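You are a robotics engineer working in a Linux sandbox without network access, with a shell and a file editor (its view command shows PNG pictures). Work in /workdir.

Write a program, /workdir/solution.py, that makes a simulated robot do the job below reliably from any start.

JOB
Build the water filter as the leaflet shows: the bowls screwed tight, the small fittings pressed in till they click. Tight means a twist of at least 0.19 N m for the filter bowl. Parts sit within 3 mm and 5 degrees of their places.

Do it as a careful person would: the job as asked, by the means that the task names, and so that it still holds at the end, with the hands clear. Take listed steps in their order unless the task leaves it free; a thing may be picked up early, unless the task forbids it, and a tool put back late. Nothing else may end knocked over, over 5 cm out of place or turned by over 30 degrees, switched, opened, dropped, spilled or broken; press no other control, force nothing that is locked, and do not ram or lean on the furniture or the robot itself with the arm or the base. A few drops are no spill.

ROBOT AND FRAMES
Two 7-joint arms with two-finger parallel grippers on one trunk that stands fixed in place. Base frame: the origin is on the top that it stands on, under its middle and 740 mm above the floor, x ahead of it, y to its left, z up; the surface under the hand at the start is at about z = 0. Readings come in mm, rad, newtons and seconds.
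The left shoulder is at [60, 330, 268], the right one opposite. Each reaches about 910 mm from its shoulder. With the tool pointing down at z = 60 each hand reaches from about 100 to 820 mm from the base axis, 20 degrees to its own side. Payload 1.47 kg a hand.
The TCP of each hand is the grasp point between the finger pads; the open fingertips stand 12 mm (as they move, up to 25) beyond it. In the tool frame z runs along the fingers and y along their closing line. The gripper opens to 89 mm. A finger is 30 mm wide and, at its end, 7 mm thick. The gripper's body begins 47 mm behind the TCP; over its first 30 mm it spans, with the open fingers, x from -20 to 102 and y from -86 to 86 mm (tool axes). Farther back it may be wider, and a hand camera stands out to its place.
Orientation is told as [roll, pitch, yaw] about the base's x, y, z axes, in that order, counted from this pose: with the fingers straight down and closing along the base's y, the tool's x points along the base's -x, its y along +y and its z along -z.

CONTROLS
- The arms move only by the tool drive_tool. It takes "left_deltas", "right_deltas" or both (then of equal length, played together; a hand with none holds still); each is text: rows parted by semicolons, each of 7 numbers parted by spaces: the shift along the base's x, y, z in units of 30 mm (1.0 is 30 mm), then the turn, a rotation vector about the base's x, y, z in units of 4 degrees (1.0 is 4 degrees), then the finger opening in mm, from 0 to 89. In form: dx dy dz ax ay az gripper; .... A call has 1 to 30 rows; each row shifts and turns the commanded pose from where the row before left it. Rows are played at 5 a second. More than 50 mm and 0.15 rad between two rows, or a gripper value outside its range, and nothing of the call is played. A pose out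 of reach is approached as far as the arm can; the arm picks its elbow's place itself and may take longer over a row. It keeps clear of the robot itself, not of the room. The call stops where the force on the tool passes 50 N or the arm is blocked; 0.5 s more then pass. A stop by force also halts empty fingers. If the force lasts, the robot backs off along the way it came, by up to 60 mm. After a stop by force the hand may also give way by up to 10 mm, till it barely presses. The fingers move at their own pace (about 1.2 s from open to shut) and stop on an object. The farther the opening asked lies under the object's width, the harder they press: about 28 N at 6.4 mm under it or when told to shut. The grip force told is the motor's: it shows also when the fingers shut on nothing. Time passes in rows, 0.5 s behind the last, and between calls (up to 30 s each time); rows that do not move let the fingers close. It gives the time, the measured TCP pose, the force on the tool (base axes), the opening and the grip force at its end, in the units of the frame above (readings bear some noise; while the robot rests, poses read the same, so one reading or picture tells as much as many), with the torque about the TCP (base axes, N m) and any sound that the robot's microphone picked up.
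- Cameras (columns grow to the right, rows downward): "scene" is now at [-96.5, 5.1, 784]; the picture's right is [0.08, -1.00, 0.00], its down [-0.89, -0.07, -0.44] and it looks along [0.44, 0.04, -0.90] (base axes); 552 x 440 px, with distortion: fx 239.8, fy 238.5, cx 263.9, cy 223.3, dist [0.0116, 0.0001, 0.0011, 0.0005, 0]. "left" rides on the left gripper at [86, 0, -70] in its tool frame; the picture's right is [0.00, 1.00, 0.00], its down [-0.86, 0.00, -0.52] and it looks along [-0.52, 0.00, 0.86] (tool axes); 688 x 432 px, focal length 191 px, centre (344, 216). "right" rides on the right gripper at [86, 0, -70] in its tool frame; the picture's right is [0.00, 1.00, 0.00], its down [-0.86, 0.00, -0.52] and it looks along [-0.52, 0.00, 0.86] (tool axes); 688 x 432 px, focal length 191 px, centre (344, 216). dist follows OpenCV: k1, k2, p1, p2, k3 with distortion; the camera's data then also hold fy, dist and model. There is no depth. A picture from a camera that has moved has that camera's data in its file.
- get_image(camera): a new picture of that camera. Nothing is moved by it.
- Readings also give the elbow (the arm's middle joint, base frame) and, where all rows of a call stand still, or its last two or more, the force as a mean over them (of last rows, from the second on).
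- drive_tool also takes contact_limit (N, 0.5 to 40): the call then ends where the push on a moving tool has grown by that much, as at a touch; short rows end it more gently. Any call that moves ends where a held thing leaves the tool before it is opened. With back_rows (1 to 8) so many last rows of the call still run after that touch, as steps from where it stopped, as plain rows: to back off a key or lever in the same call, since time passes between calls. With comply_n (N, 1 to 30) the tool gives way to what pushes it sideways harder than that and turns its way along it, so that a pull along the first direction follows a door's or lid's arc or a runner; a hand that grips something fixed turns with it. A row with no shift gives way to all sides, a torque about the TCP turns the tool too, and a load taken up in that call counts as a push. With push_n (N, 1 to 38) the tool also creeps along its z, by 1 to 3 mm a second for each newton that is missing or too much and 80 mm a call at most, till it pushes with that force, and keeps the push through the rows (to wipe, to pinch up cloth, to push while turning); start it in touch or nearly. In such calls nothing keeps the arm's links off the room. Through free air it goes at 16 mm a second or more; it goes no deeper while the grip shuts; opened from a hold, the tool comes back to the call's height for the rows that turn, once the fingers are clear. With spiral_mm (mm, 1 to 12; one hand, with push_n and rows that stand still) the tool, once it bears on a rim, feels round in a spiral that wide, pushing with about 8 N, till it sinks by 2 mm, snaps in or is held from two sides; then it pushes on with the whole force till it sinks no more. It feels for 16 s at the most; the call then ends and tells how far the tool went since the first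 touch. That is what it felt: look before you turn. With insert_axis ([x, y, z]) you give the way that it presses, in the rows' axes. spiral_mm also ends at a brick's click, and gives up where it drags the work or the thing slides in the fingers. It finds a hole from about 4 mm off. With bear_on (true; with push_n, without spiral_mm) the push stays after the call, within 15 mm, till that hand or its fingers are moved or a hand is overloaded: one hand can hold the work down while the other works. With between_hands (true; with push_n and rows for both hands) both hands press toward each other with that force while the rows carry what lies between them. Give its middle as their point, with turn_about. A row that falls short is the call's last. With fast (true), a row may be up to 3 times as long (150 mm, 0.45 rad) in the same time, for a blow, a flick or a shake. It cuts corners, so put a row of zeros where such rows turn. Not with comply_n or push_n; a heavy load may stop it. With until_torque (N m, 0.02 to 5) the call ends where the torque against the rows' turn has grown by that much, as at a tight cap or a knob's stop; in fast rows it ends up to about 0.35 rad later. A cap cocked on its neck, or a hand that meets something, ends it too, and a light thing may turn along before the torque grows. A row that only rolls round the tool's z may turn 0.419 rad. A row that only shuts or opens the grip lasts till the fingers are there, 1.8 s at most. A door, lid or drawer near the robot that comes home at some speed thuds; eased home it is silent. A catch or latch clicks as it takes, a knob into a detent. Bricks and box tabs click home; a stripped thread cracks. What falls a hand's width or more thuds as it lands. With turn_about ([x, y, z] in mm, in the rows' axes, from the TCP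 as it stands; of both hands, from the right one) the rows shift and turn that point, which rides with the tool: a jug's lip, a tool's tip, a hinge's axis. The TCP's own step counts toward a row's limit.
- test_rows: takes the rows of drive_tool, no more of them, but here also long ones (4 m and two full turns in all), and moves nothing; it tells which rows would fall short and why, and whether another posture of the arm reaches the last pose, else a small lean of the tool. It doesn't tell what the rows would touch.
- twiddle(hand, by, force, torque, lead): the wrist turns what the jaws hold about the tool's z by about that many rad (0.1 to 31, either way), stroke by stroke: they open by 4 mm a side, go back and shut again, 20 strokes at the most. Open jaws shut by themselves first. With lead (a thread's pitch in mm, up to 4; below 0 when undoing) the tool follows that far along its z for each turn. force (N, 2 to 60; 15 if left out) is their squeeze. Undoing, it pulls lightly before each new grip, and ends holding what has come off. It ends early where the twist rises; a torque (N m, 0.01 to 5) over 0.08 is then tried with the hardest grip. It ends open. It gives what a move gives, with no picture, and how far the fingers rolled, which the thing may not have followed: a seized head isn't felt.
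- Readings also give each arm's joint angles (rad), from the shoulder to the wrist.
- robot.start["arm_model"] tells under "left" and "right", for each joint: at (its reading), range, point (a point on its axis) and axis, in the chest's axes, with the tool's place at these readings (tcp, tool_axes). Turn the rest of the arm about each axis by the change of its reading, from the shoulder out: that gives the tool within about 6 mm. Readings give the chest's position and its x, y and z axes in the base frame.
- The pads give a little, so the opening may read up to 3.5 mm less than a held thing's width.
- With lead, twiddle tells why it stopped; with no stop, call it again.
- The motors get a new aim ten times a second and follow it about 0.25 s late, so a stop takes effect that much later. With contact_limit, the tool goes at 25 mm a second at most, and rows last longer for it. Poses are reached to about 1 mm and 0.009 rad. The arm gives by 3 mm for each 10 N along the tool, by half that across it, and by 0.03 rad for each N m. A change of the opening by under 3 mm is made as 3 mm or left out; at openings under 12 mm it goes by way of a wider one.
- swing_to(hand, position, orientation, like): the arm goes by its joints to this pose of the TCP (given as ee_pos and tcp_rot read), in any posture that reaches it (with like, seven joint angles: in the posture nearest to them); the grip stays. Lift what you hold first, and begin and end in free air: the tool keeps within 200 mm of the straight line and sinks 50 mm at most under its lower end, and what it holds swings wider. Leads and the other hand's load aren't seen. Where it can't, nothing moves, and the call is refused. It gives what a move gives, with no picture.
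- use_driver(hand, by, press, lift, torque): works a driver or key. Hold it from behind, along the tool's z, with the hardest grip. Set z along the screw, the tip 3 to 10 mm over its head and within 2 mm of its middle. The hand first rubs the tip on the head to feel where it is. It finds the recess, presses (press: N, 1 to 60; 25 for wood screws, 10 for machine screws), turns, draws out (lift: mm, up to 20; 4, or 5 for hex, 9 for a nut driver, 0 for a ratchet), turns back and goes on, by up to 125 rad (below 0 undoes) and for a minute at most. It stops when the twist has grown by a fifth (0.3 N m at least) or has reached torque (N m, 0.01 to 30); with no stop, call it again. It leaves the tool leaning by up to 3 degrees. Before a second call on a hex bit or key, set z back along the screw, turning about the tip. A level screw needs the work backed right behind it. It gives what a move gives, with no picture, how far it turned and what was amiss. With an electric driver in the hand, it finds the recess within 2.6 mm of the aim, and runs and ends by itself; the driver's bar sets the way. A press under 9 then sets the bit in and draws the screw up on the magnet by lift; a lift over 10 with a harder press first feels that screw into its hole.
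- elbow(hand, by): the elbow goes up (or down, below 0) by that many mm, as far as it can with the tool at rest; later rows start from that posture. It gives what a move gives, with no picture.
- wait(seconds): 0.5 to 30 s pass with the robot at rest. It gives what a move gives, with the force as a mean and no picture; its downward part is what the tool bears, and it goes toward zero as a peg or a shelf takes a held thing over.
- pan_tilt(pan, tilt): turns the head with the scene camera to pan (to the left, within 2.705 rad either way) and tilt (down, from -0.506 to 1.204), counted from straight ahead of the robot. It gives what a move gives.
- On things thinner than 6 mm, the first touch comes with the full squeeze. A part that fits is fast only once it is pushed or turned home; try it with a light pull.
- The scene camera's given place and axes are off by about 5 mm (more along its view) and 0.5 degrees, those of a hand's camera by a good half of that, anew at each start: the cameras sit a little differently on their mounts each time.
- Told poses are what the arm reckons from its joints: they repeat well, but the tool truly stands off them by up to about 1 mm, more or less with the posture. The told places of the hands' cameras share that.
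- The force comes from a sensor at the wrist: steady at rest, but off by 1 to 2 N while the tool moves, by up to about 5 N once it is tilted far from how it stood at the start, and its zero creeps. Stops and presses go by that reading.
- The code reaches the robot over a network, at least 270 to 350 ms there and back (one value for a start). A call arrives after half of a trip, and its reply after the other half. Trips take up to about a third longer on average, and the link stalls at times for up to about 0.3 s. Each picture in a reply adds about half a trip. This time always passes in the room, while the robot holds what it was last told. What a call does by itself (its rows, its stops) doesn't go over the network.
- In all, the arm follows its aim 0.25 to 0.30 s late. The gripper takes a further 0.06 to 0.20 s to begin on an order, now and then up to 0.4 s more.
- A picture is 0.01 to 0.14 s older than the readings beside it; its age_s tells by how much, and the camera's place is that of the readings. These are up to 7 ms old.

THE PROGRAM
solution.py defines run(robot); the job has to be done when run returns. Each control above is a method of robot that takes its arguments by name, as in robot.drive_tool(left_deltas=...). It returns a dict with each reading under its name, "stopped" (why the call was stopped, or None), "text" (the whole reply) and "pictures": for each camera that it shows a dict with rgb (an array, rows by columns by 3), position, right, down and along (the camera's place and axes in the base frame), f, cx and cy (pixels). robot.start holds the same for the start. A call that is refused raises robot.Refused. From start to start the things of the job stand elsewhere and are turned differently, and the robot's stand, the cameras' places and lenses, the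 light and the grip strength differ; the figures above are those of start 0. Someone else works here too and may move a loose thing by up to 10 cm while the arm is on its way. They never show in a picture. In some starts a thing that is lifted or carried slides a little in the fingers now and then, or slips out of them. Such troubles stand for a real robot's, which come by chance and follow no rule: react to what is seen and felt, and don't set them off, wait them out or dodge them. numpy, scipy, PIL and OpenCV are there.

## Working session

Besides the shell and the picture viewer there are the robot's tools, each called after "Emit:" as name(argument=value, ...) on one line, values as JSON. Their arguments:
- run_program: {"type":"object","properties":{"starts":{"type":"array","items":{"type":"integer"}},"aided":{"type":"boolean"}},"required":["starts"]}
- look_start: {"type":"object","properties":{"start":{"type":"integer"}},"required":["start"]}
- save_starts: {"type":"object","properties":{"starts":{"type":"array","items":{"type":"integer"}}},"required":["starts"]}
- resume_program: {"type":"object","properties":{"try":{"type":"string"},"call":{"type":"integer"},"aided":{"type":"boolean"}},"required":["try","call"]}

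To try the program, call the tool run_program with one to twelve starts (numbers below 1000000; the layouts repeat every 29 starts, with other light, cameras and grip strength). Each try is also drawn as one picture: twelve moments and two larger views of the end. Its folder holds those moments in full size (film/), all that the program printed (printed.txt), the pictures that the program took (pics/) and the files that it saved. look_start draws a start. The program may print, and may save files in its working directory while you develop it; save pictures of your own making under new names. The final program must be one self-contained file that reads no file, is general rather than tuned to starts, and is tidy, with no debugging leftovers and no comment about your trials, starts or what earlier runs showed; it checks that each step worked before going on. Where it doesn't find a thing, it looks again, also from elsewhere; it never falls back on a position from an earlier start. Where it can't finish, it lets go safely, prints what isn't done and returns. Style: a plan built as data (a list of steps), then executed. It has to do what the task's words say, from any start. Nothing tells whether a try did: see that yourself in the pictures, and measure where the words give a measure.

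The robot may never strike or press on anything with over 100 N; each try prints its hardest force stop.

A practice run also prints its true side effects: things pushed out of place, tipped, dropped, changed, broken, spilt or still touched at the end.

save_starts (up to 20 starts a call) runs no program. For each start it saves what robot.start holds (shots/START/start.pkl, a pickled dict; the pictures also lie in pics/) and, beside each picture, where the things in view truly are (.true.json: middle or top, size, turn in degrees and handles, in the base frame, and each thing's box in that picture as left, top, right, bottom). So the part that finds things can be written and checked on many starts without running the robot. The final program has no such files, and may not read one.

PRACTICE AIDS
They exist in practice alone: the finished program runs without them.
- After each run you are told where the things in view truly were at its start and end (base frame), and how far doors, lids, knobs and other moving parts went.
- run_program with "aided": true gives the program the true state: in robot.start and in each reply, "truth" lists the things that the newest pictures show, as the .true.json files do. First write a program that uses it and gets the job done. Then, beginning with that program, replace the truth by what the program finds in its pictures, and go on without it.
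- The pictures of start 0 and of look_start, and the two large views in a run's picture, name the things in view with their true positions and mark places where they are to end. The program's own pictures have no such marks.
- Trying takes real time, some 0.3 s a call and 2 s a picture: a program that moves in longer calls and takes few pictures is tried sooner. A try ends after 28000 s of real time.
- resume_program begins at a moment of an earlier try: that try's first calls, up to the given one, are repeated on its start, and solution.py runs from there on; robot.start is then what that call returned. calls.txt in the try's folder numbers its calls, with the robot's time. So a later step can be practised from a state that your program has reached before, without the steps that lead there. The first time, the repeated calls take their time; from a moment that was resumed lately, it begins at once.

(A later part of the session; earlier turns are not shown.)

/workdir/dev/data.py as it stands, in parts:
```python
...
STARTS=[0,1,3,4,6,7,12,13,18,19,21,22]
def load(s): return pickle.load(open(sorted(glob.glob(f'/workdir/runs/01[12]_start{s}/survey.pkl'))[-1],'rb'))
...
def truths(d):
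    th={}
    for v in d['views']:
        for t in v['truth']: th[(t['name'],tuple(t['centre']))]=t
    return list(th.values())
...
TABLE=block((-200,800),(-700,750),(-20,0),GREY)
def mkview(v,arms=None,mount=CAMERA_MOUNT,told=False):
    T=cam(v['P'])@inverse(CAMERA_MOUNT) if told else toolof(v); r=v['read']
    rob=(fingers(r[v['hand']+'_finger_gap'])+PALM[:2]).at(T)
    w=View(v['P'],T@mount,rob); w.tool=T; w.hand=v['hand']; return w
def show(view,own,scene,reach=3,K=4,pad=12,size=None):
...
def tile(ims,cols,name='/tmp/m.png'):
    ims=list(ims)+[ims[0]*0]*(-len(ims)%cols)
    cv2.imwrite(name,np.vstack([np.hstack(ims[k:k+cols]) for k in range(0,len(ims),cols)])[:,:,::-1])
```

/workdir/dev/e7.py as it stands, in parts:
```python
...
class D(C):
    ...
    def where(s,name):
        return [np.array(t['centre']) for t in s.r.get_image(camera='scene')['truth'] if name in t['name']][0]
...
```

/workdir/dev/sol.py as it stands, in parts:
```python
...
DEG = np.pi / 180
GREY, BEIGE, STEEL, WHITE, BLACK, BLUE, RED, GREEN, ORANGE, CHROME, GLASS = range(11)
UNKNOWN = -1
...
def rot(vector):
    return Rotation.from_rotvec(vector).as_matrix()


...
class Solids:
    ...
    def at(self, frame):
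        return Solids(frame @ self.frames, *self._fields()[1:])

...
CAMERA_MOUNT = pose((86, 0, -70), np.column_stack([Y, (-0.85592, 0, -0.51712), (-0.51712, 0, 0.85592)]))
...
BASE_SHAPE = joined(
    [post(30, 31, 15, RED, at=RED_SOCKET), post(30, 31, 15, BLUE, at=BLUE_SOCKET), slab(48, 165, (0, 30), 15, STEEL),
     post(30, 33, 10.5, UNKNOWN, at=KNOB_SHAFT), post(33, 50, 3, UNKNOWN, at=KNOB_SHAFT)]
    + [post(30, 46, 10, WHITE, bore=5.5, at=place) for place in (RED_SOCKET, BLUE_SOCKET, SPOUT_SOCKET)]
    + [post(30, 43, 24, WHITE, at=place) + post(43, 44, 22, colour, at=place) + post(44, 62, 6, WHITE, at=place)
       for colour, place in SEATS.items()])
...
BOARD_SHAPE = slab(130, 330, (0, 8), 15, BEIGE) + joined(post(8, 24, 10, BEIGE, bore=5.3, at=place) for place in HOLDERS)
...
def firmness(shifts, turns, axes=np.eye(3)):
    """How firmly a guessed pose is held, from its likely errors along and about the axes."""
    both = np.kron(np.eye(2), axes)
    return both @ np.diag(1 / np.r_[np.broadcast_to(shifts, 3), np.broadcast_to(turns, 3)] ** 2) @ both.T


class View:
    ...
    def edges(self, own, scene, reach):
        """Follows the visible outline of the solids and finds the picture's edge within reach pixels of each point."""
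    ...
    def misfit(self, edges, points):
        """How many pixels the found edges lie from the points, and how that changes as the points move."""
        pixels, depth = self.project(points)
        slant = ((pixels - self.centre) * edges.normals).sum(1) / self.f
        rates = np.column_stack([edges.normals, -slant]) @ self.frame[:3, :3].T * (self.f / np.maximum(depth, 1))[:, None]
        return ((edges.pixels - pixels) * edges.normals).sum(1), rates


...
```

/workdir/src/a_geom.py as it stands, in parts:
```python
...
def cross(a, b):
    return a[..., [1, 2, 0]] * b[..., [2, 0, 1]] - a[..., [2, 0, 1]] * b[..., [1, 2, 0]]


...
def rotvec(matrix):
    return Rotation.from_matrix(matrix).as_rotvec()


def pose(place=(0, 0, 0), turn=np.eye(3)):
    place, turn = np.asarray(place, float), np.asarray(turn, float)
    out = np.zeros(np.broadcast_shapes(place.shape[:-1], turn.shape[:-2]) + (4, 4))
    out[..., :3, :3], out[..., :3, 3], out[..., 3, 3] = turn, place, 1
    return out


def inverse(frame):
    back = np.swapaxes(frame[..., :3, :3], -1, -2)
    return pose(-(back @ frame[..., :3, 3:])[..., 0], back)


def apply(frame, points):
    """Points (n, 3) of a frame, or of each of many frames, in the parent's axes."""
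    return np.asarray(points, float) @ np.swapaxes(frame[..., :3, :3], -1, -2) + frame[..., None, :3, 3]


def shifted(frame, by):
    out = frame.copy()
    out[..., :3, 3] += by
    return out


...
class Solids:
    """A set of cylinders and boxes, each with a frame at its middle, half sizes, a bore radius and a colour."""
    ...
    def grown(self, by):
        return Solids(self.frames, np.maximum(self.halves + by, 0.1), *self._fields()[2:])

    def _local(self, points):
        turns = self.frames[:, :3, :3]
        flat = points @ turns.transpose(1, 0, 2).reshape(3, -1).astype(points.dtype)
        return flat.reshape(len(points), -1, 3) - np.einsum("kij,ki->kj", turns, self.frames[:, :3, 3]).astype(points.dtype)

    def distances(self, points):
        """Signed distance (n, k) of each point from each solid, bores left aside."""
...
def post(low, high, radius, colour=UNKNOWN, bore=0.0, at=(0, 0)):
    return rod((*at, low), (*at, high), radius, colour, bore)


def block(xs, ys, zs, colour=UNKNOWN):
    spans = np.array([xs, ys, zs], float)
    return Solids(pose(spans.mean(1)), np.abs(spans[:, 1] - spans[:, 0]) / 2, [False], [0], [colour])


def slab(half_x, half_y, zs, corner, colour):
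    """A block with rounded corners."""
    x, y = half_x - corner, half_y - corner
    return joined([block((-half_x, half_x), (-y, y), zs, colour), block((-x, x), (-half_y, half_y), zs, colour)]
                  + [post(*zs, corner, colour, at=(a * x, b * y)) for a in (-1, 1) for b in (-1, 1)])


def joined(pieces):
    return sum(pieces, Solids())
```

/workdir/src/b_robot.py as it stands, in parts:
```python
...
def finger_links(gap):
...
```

View /tmp/m.png

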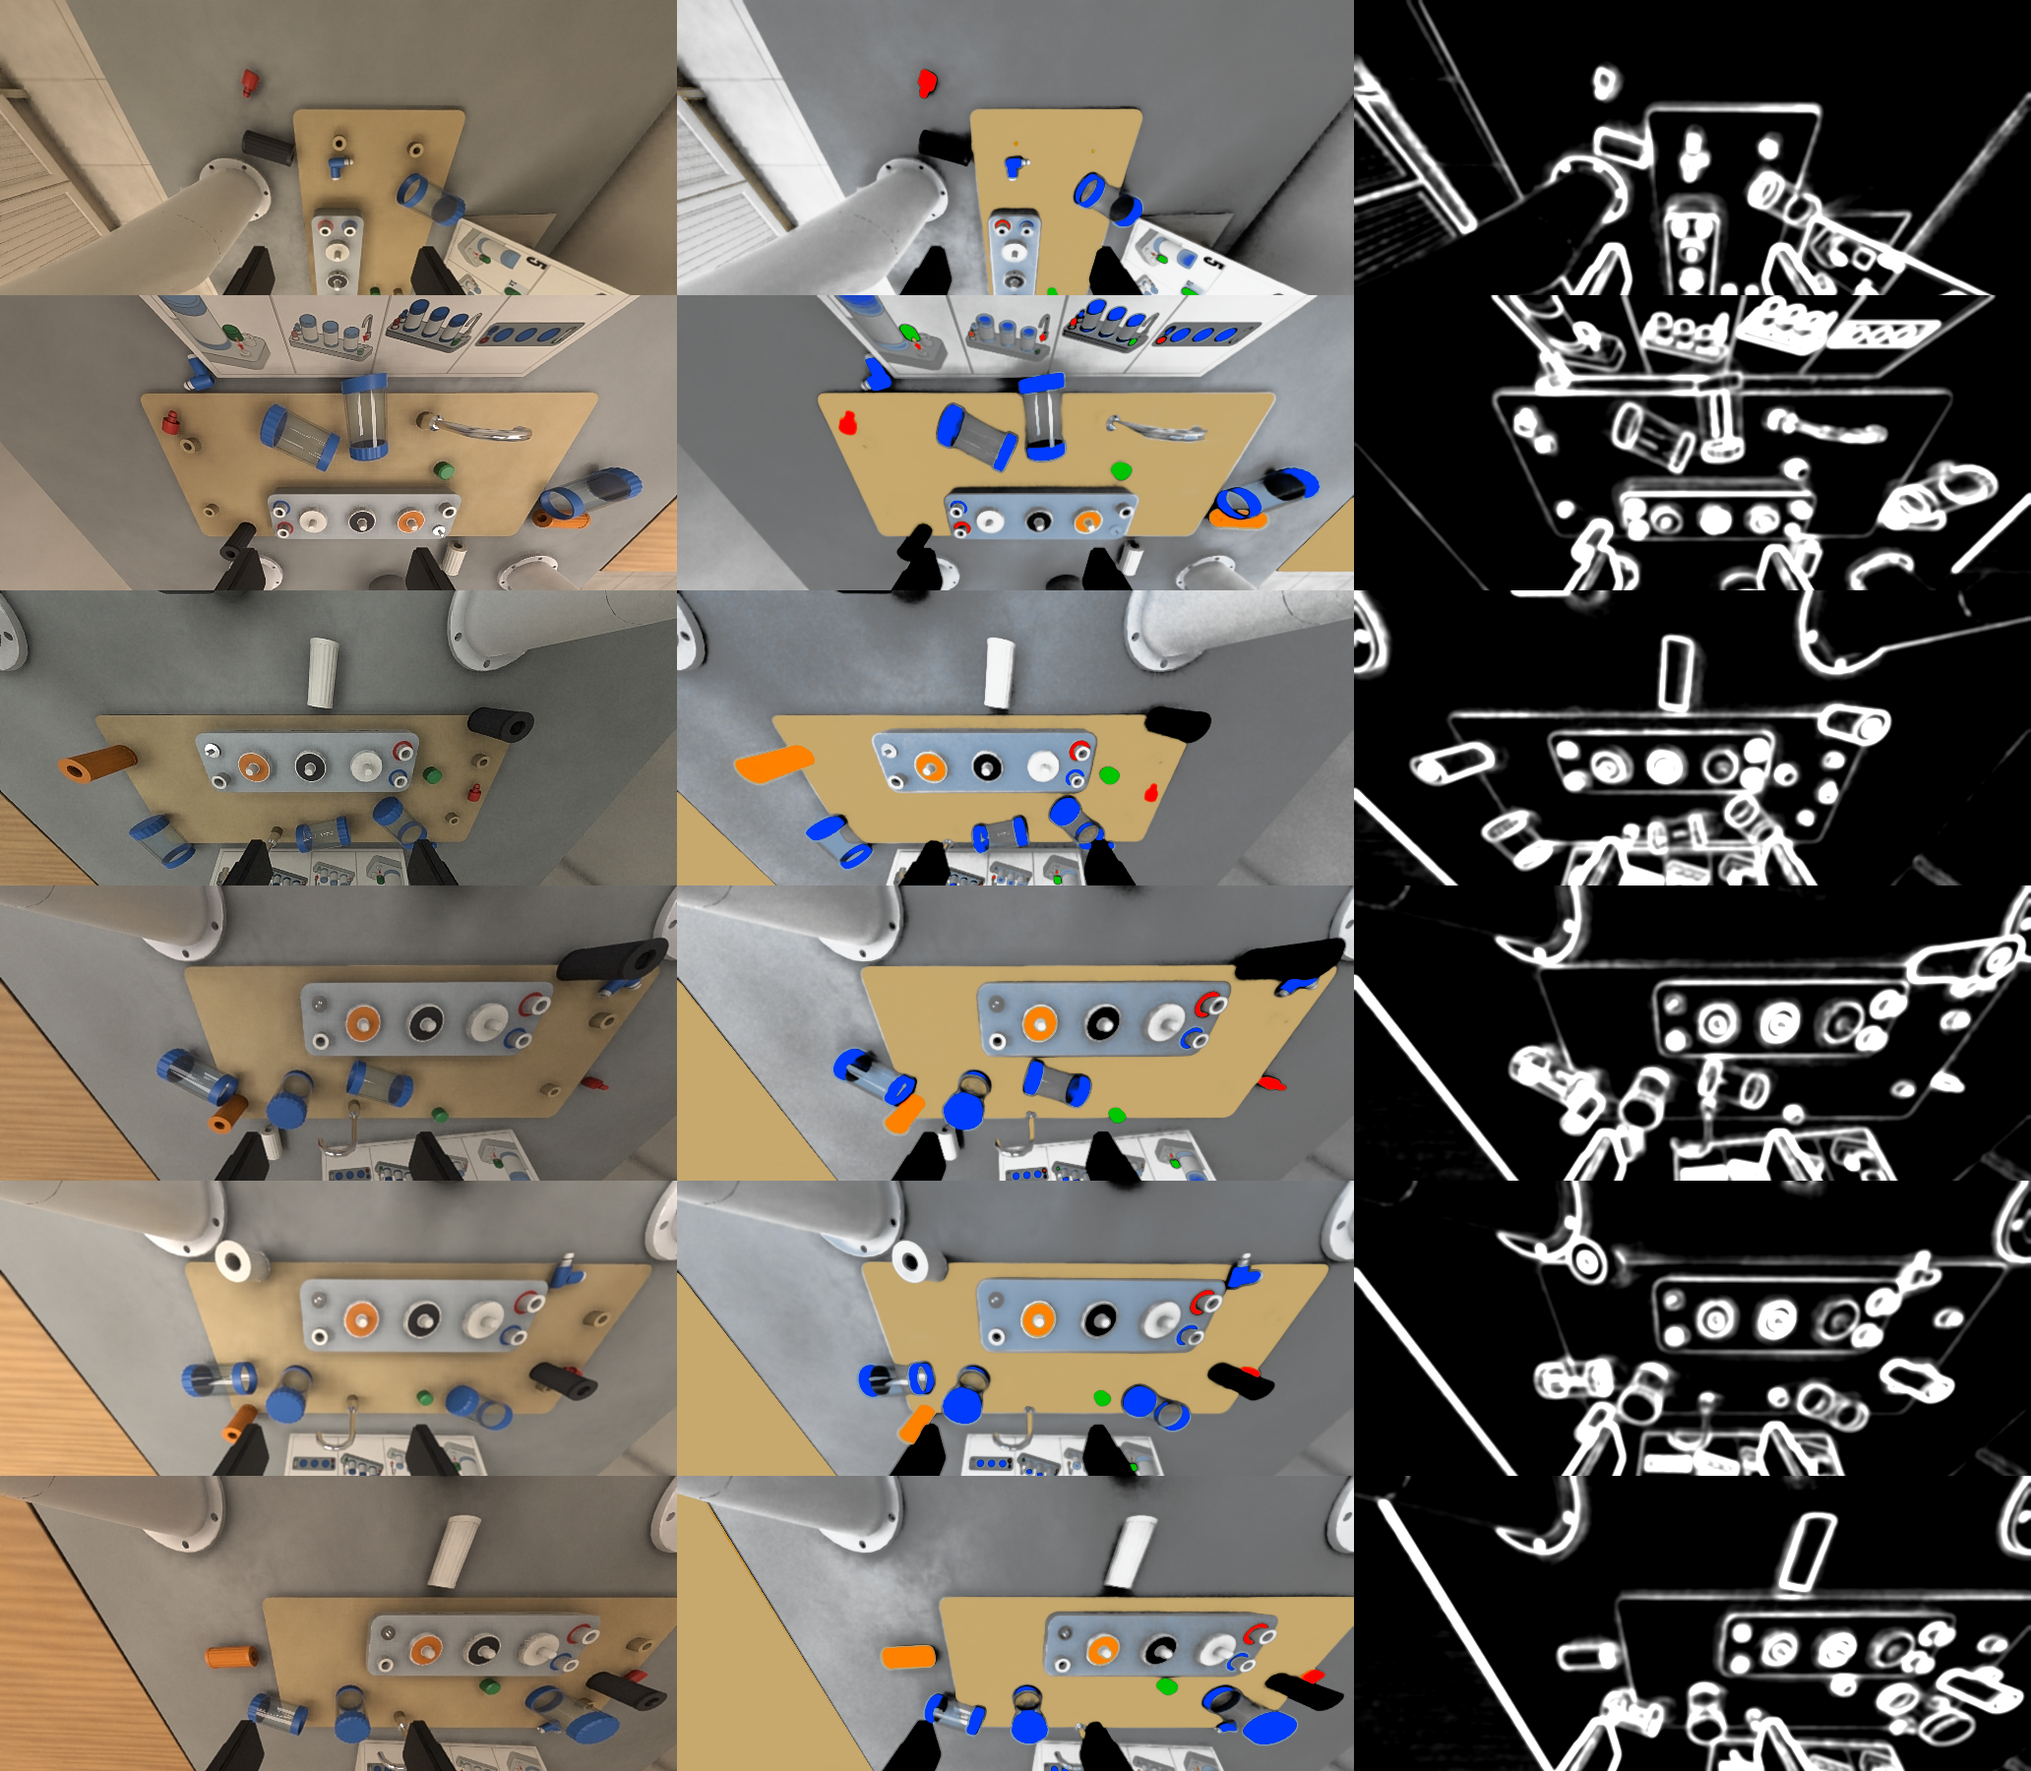

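```bash
cd /workdir/dev; cat > cal.py <<'E'
from data import *
import scipy.sparse as sp, scipy.sparse.linalg as spl
def attach(shape,local):
    k=np.abs(shape.grown(0.03).distances(local)); L=shape._local(local); rad=np.hypot(L[...,0],L[...,1])
    dz=np.abs(np.abs(L[...,2])-shape.halves[:,2]); dr=np.abs(rad-shape.halves[:,0]); db=np.where(shape.bores>0,np.abs(rad-shape.bores),99)
    e=np.abs(np.abs(L)-shape.halves); e.sort(-1)
    k=k+np.where(shape.round,np.minimum(dr,db+dz),e[...,1])
    i=k.argmin(1); n=np.arange(len(local)); l=L[n,i]; bore=(db<dr)[n,i]&shape.round[i]
    h=shape.halves[i].copy(); h[bore,:2]=shape.bores[i][bore,None]
    return i,l/h,bore
def place(shape,att):
    i,u,bore=att; h=shape.halves[i].copy(); h[bore,:2]=shape.bores[i][bore,None]
    return np.einsum('nij,nj->ni',shape.frames[i,:3,:3],u*h)+shape.frames[i,:3,3]
class Bundle:
    # items: dict(build=fn(theta)->Solids, pose key or None, frame fn, view, cam key, scene)
    def __init__(s,theta): s.theta=dict(theta); s.t0=dict(theta); s.cams={}; s.poses={}; s.firm={}; s.p0={}; s.items=[]; s.offs={}; s.camsig=(2.5,.006); s.offsig=.6; s.tsig=3
    def add(s,build,key,view,cam,scene,intool=False):
        s.cams.setdefault(cam,CAMERA_MOUNT.copy()); s.offs.setdefault(cam,np.zeros(3)); s.items.append((build,key,view,cam,scene,intool))
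    def setpose(s,key,P,firm): s.poses[key]=P; s.p0[key]=P; s.firm[key]=firm
    def step(s,reach,inner=3):
        names=list(s.theta); nT=len(names); ci={c:nT+9*k for k,c in enumerate(s.cams)}; pi={p:nT+9*len(ci)+6*k for k,p in enumerate(s.poses)}; N=nT+9*len(ci)+6*len(pi)
        obs=[]; shapes={b:b(s.theta) for b in {it[0] for it in s.items}}
        def setup(it):
            b,key,v,c,scene,intool=it; T=shifted(v.tool,s.offs[c]); v.frame=T@s.cams[c]; return T if key is None else (T@s.poses[key] if intool else s.poses[key])
        for it in s.items:
            P=setup(it); b,key,v,c,scene,intool=it; sh=shapes[b]; rob=v.robot
            if key is None: v.robot=finger_links(89).at(P)
            e=v.edges(sh[sh.colours!=GLASS].at(P),scene,reach); v.robot=rob
            if e: obs.append((it,e,attach(sh,apply(inverse(P),e.points))))
        for _ in range(inner):
            H=np.zeros((N,N)); g=np.zeros(N); shapes={b:b(s.theta) for b in shapes}; stat={}
            pert={b:[(k,b({**s.theta,n:s.theta[n]+.1})) for k,n in enumerate(names)] for b in shapes}
            pert={b:[(k,q) for k,q in pert[b] if not(np.allclose(q.frames,shapes[b].frames) and np.allclose(q.halves,shapes[b].halves) and np.allclose(q.bores,shapes[b].bores))] for b in shapes}
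            for it,e,att in obs:
                P=setup(it); b,key,v,c,scene,intool=it; loc=place(shapes[b],att); pts=apply(P,loc); err,r=v.misfit(e,pts); cols=[];idx=[]
                for k,q in pert[b]: cols.append((((place(q,att)-loc)/.1@P[:3,:3].T)*r).sum(1)); idx.append(k)
                R=v.frame[:3,:3]; cols+=list((-r@R).T)+list((-cross(pts-v.eye,r)@R).T); idx+=range(ci[c],ci[c]+6)
                if key is not None and not intool: cols+=list(-r.T); idx+=range(ci[c]+6,ci[c]+9)
                if key is not None:
                    A=v.tool[:3,:3] if intool else np.eye(3)
                    cols+=list((r@A).T)+list((cross(pts-P[:3,3],r)@A).T); idx+=range(pi[key],pi[key]+6)
                J=np.array(cols).T; sc=max(.3*reach,.5); w=e.found/(1+(err/sc)**2)*min(1,40/len(err))/.5**2
                H[np.ix_(idx,idx)]+=J.T*w@J; g[idx]+=J.T@(w*err); stat.setdefault(b.__name__,[]).append(np.where(e.found,err,np.nan))
            for k,n in enumerate(names): H[k,k]+=1/s.tsig**2; g[k]-=(s.theta[n]-s.t0[n])/s.tsig**2
            for c,k in ci.items():
                E=inverse(CAMERA_MOUNT)@s.cams[c]; x=np.r_[E[:3,3],rotvec(E[:3,:3]),s.offs[c]]; f=1/np.repeat([*s.camsig,s.offsig],3)**2
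                H[range(k,k+9),range(k,k+9)]+=f; g[k:k+9]-=f*x
            for p,k in pi.items():
                x=np.r_[s.poses[p][:3,3]-s.p0[p][:3,3],rotvec(s.poses[p][:3,:3]@s.p0[p][:3,:3].T)]; H[k:k+6,k:k+6]+=s.firm[p]; g[k:k+6]-=s.firm[p]@x
            C=np.linalg.inv(H); d=C@g
            for k,n in enumerate(names): s.theta[n]+=d[k]
            for c,k in ci.items(): s.cams[c]=s.cams[c]@pose(d[k:k+3],rot(d[k+3:k+6])); s.offs[c]+=d[k+6:k+9]
            for p,k in pi.items(): P=s.poses[p]; s.poses[p]=pose(P[:3,3]+d[k:k+3],rot(d[k+3:k+6])@P[:3,:3])
        s.sd=np.sqrt(np.diag(C))[:nT]
        print(reach,{k:(round(float(np.nanmedian(np.abs(np.concatenate(v)))),3),round(float(np.isfinite(np.concatenate(v)).mean()),2)) for k,v in stat.items()},flush=True)
    def report(s):
        print(' '.join(f'{n}={v:.2f}({d:.2f})' for (n,v),d in zip(s.theta.items(),s.sd)))
        E=np.array([np.r_[(inverse(CAMERA_MOUNT)@m)[:3,3],rotvec((inverse(CAMERA_MOUNT)@m)[:3,:3])/DEG,s.offs[c]] for c,m in s.cams.items()]); print('cam mean',E.mean(0),'sd',E.std(0))
E
cat > cal1.py <<'E'
from cal import *
import sys
told=len(sys.argv)>1
th=dict(bx=48,by=165,bz=30,cr=15,ring=15,sx=22,sy=142,sr=10,sb=5.5,sz=46,seat=87.5,br=24,boss=43,dr=22,pr=6,pz=62,
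 pa=15,pb=16,pt=7,ptip=12.1,pgap=44.5,rx=8,ry=13,rz=9,Bx=130,By=330,Bc=15)
def base(t):
    S={WHITE:(0,t['seat']),BLACK:(0,0),ORANGE:(0,-t['seat'])}; x,y=t['sx'],t['sy']; z=t['bz']
    return joined([post(z,z+.6,t['ring'],RED,at=(-x,y)),post(z,z+.6,t['ring'],BLUE,at=(x,y)),slab(t['bx'],t['by'],(0,z),t['cr'],STEEL),post(z,z+3,10.5,UNKNOWN,at=(-x,-y)),post(z,50,3,UNKNOWN,at=(-x,-y))]
     +[post(z,t['sz'],t['sr'],WHITE,bore=t['sb'],at=p) for p in((-x,y),(x,y),(x,-y))]
     +[post(z,t['boss'],t['br'],WHITE,at=p)+post(t['boss'],t['boss']+.4,t['dr'],c,at=p)+post(t['boss'],t['pz'],t['pr'],WHITE,at=p) for c,p in S.items()])
def pad(t):
    h,tip=t['pgap'],t['ptip']
    return joined(block((-t['pa'],t['pa']),(s*h,s*(h+2)),(tip-37,tip),BLACK)+block((-t['pb'],t['pb']),(s*(h+2),s*(h+t['pt'])),(tip-38,tip),BLACK)+block((-t['rx'],t['rx']),(s*(h+6),s*(h+t['ry'])),(tip-40,tip-t['rz']),BLACK) for s in(-1,1))
def board(t): return slab(t['Bx'],t['By'],(0,8),t['Bc'],BEIGE)
B=Bundle(th)
for s in STARTS:
    d=load(s); c=np.array([t['centre'] for t in truths(d) if 'base' in t['name']][0]); P=pose((c[0],c[1],8)); Q=pose((c[0]+62,c[1],0))
    B.setpose(s,P,firmness(.1,.0003)); B.setpose(-s-1,Q,firmness(.1,.0003))
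    for v in d['views']:
        w=mkview(v,told=told); B.add(base,s,w,(s,w.hand),TABLE+BOARD_SHAPE.at(Q)); B.add(pad,None,w,(s,w.hand),Solids()); B.add(board,-s-1,w,(s,w.hand),TABLE+BASE_SHAPE.at(P))
for r in (7,4,2,2): B.step(r,2)
B.report()
pickle.dump((B.cams,B.offs,B.theta),open(f'cams{int(told)}.pkl','wb'))
it=B.items
tile([show(it[k][2],base(B.theta).at(B.poses[it[k][1]]),it[k][4],size=640) for k in (3,39,63)]+[show(it[k][2],pad(B.theta).at(shifted(it[k][2].tool,B.offs[it[k][3]])),Solids(),size=640) for k in (1,40,100)],3,f'/tmp/m{int(told) or ""}.png')
E
(time python cal1.py) 2>&1 | grep -v '^$' > /tmp/a.txt & python cal1.py told; wait; cat /tmp/a.txt
```

```text
7 {'base': (0.636, 0.97), 'pad': (0.756, 0.95), 'board': (0.405, 0.94)}
4 {'base': (0.474, 0.97), 'pad': (0.398, 0.97), 'board': (0.285, 0.91)}
2 {'base': (0.439, 0.96), 'pad': (0.301, 0.97), 'board': (0.26, 0.89)}
2 {'base': (0.435, 0.96), 'pad': (0.281, 0.97), 'board': (0.254, 0.89)}
bx=47.77(0.04) by=164.68(0.09) bz=31.57(0.08) cr=16.90(0.10) ring=14.62(0.06) sx=22.17(0.05) sy=140.99(0.07) sr=10.10(0.06) sb=8.95(0.25) sz=48.70(0.14) seat=83.46(0.06) br=21.50(0.05) boss=44.22(0.08) dr=21.06(0.05) pr=7.02(0.09) pz=59.78(0.22) pa=13.68(0.03) pb=15.14(0.03) pt=8.24(0.03) ptip=10.53(0.14) pgap=44.14(0.02) rx=9.79(0.51) ry=12.42(0.38) rz=0.04(0.61) Bx=129.59(0.04) By=328.95(0.06) Bc=15.51(0.15)
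cam mean [-0.37  0.09  0.91 -0.02  0.05 -0.07  0.03 -0.44 -0.04] sd [1.67 1.46 2.59 0.15 0.14 0.17 0.66 0.63 0.46]
7 {'base': (0.626, 0.97), 'pad': (0.754, 0.95), 'board': (0.382, 0.94)}
4 {'base': (0.474, 0.97), 'pad': (0.394, 0.97), 'board': (0.281, 0.92)}
2 {'base': (0.44, 0.96), 'pad': (0.301, 0.97), 'board': (0.257, 0.89)}
2 {'base': (0.433, 0.96), 'pad': (0.282, 0.97), 'board': (0.248, 0.89)}
bx=47.79(0.04) by=164.72(0.09) bz=31.52(0.08) cr=16.85(0.10) ring=14.62(0.06) sx=22.17(0.05) sy=141.00(0.06) sr=10.11(0.06) sb=9.21(0.22) sz=48.65(0.14) seat=83.50(0.06) br=21.53(0.05) boss=44.17(0.08) dr=21.07(0.05) pr=7.01(0.09) pz=59.75(0.22) pa=13.70(0.03) pb=15.28(0.03) pt=8.25(0.03) ptip=10.78(0.14) pgap=44.32(0.03) rx=9.89(0.50) ry=12.46(0.38) rz=0.41(0.61) Bx=129.61(0.04) By=329.04(0.06) Bc=15.43(0.15)
cam mean [-0.34 -0.24  0.66 -0.04  0.04 -0.06  0.11 -0.46 -0.04] sd [1.71 1.48 2.6  0.16 0.14 0.17 0.38 0.5  0.41]
real	1m23.373s
user	1m13.058s
sys	0m9.831s
```

View /tmp/m.png

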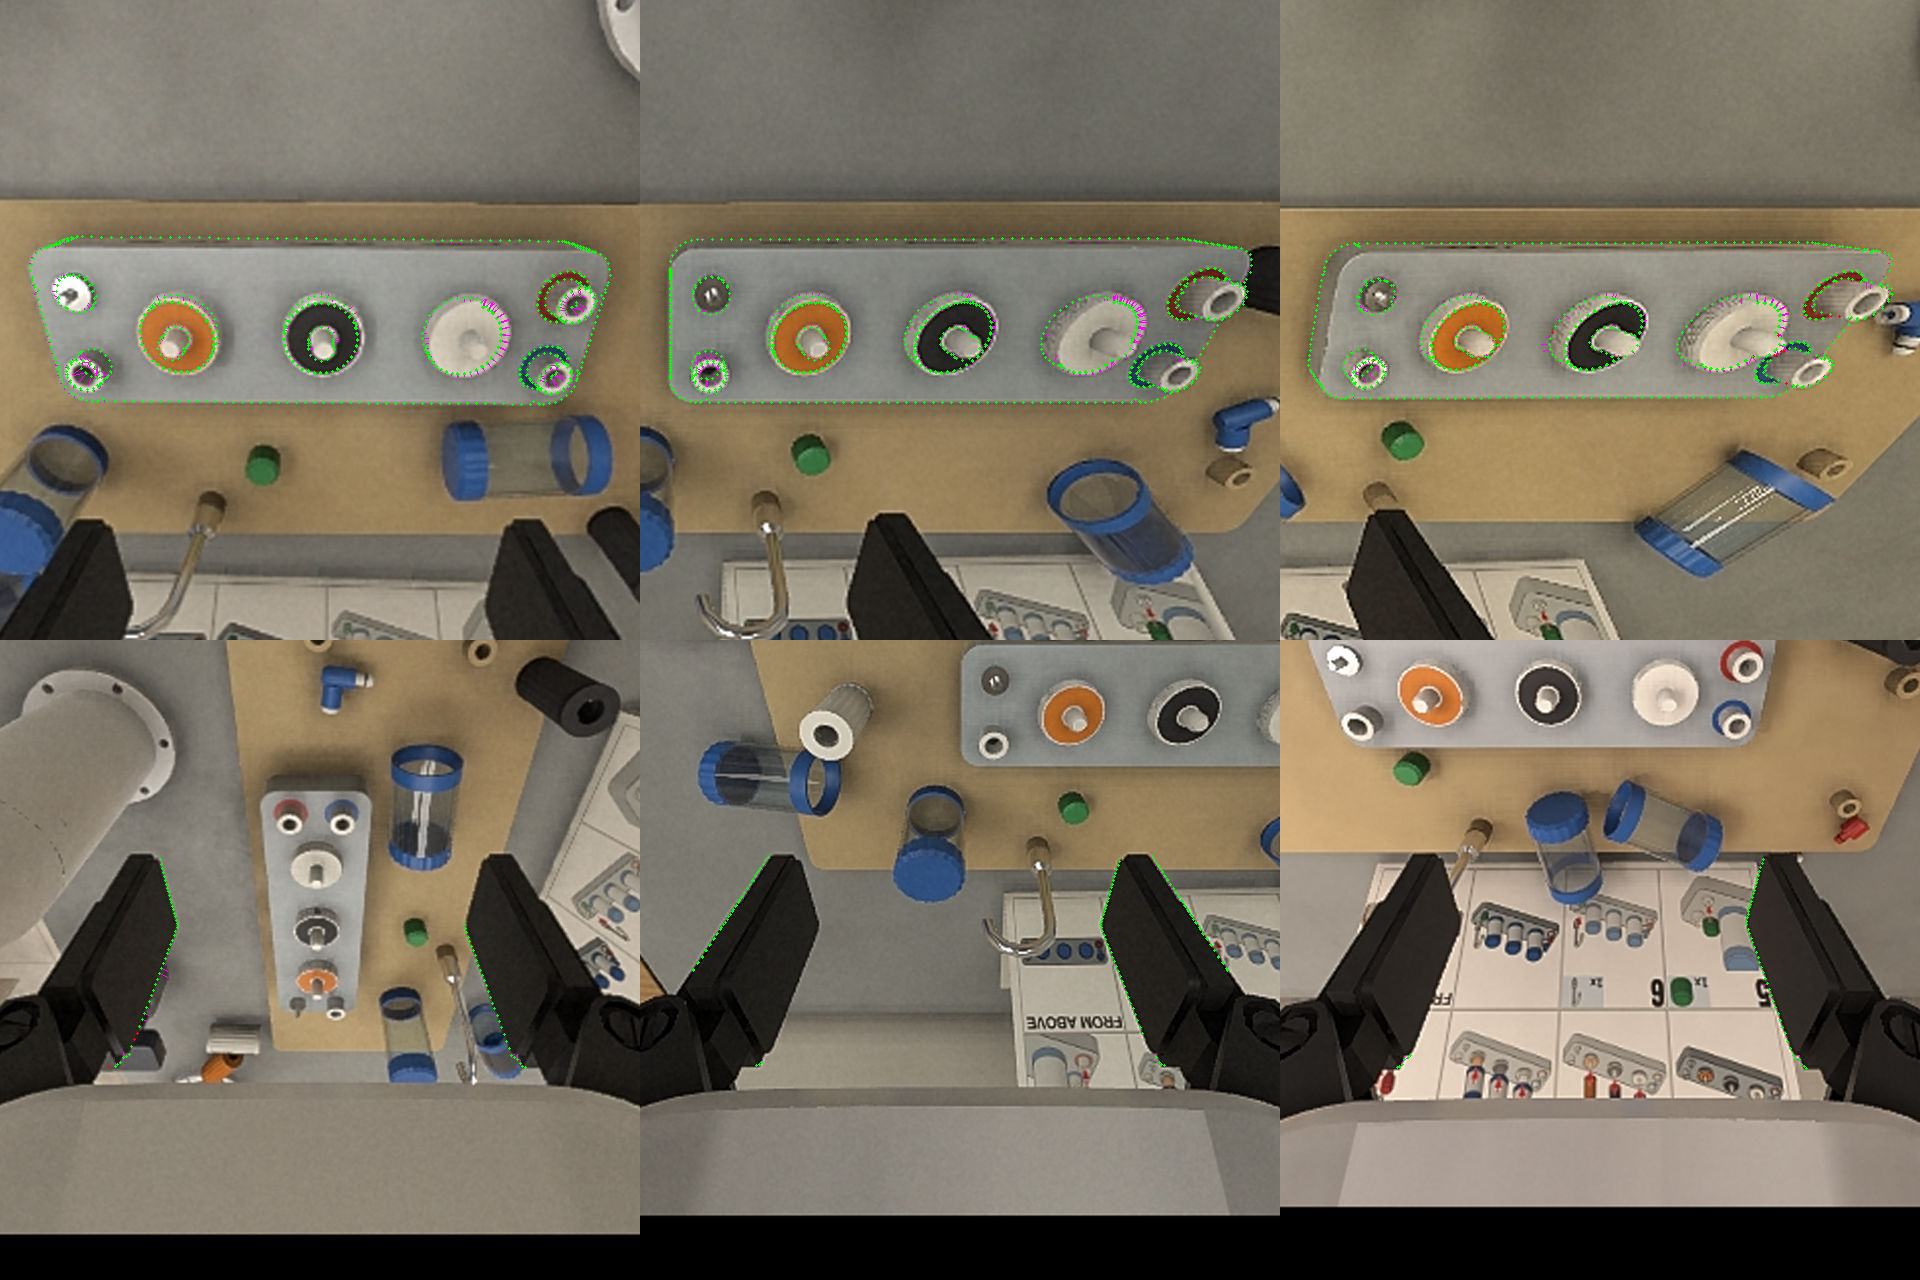

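```bash
cd /workdir/dev; python - <<'E'
s=open('cal1.py').read()
s=s.replace("th=dict(","th=dict(sW=84,sK=0,sO=-86,sy2=142,sx0=0,").replace("seat=87.5,","").replace("sb=5.5,","").replace("rx=8,ry=13,rz=9","rx=11,ry=11")
s=s.replace("S={WHITE:(0,t['seat']),BLACK:(0,0),ORANGE:(0,-t['seat'])}","S={WHITE:(t['sx0'],t['sW']),BLACK:(t['sx0'],t['sK']),ORANGE:(t['sx0'],t['sO'])}; y2=t['sy2']")
s=s.replace("(-x,-y)","(-x,-y2)").replace("(x,-y)","(x,-y2)").replace("bore=t['sb'],","").replace("tip-t['rz']","tip-10.5")
s=s.replace("for s in STARTS:","for s in STARTS[::2]+[1]:").replace("in (3,39,63)","in (3,39,63)").replace("(7,4,2,2)","(6,3,2,2)")
s=s.replace("it=B.items","it=B.items\nfor k in (1,40,100): it[k][2].robot=finger_links(89).at(it[k][2].tool)")
open('cal1.py','w').write(s)
E
python cal1.py
```

```text
6 {'base': (0.479, 0.97), 'pad': (0.647, 0.94), 'board': (0.337, 0.93)}
3 {'base': (0.371, 0.96), 'pad': (0.34, 0.97), 'board': (0.241, 0.91)}
2 {'base': (0.352, 0.96), 'pad': (0.265, 0.96), 'board': (0.226, 0.89)}
2 {'base': (0.343, 0.96), 'pad': (0.235, 0.97), 'board': (0.224, 0.89)}
sW=87.85(0.16) sK=2.86(0.10) sO=-82.07(0.10) sy2=140.00(0.16) sx0=-0.03(0.06) bx=47.81(0.06) by=164.67(0.11) bz=31.63(0.10) cr=16.63(0.14) ring=14.64(0.08) sx=22.16(0.07) sy=141.96(0.11) sr=10.20(0.08) sz=48.40(0.20) br=21.76(0.06) boss=44.40(0.09) dr=21.21(0.05) pr=7.25(0.11) pz=59.50(0.26) pa=13.71(0.04) pb=15.29(0.04) pt=8.29(0.03) ptip=10.62(0.18) pgap=44.37(0.03) rx=10.14(0.74) ry=12.37(0.56) Bx=129.71(0.05) By=329.36(0.08) Bc=15.48(0.19)
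cam mean [-0.1   0.04  0.22 -0.05 -0.   -0.02  0.15  0.08 -0.  ] sd [1.4  1.22 2.51 0.16 0.11 0.16 0.45 0.45 0.16]
```

View /tmp/m.png

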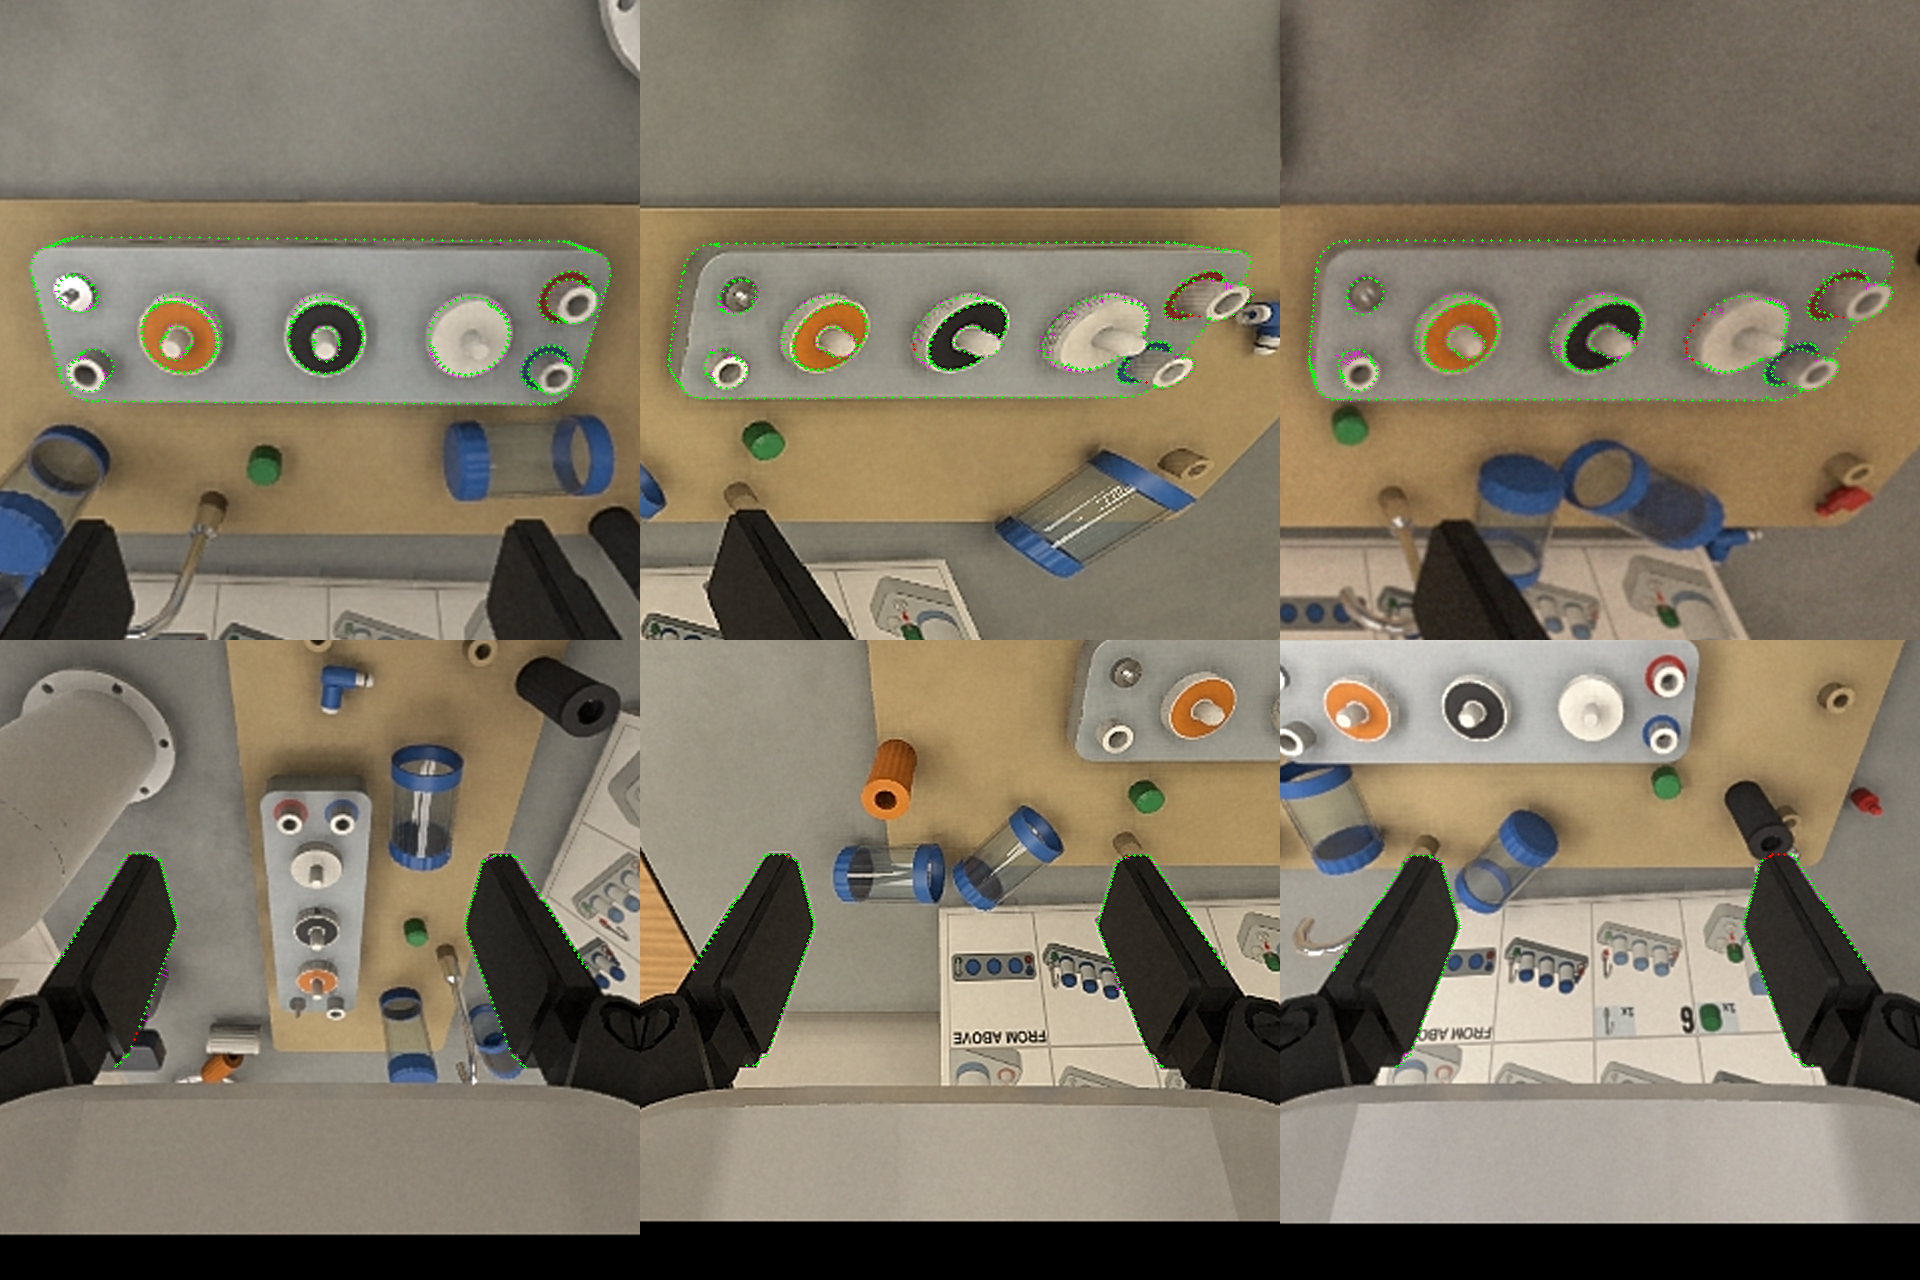

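```bash
cd /workdir/dev
python - <<'E'
s=open('cal1.py').read()
s=s.replace("sW=84,sK=0,sO=-86,sy2=142","sW=88,sK=3,sO=-82,sy2=140").replace("bz=30,cr=15","bz=32,cr=16.5").replace("sz=46","sz=48").replace("br=24,boss=43,dr=22,pr=6,pz=62","br=23,boss=44,dr=21,pr=7,pz=60")
s=s.replace("pa=15,pb=16,pt=7,ptip=12.1,pgap=44.5,rx=11,ry=11","pa=13.7,pb=15.3,pt=7,ptip=10.6,ptip2=11,pgap=44.4,ry=8.3")
a=s.index("    return joined(block((-t['pa']"); b=s.index("def board")
s=s[:a]+"    return joined(block((-t['pa'],t['pa']),(s*h,s*(h+2)),(tip-36,tip),BLACK)+block((-t['pb'],t['pb']),(s*(h+2),s*(h+t['pt'])),(-26,t['ptip2']),BLACK)+block((-t['pb'],t['pb']),(s*(h+6),s*(h+t['ry'])),(-26,0),BLACK) for s in(-1,1))\n"+s[b:]
s=s.replace("STARTS[::2]+[1]","STARTS").replace("(6,3,2,2)","(6,3,2,2,2)")
open('cal1.py','w').write(s)
E
python cal1.py
```

```text
6 {'base': (0.452, 0.97), 'pad': (0.606, 0.94), 'board': (0.353, 0.93)}
3 {'base': (0.373, 0.97), 'pad': (0.235, 0.96), 'board': (0.246, 0.91)}
2 {'base': (0.354, 0.96), 'pad': (0.194, 0.96), 'board': (0.233, 0.89)}
2 {'base': (0.345, 0.96), 'pad': (0.186, 0.97), 'board': (0.232, 0.89)}
2 {'base': (0.338, 0.96), 'pad': (0.185, 0.97), 'board': (0.233, 0.89)}
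sW=88.13(0.12) sK=2.78(0.07) sO=-82.14(0.08) sy2=140.05(0.12) sx0=-0.05(0.05) bx=47.87(0.04) by=164.81(0.08) bz=31.48(0.08) cr=17.37(0.09) ring=14.64(0.06) sx=22.17(0.05) sy=141.90(0.08) sr=10.19(0.06) sz=48.31(0.15) br=21.59(0.05) boss=44.21(0.07) dr=21.21(0.04) pr=7.33(0.08) pz=59.26(0.20) pa=13.27(0.04) pb=14.44(0.04) pt=8.44(0.04) ptip=10.83(0.05) ptip2=12.25(0.06) pgap=44.21(0.03) ry=9.35(0.04) Bx=129.69(0.04) By=329.24(0.06) Bc=15.61(0.15)
cam mean [-0.31 -0.63  0.77 -0.08  0.03 -0.04  0.1   0.03  0.26] sd [1.7  1.51 2.59 0.16 0.14 0.16 0.4  0.43 0.33]
```

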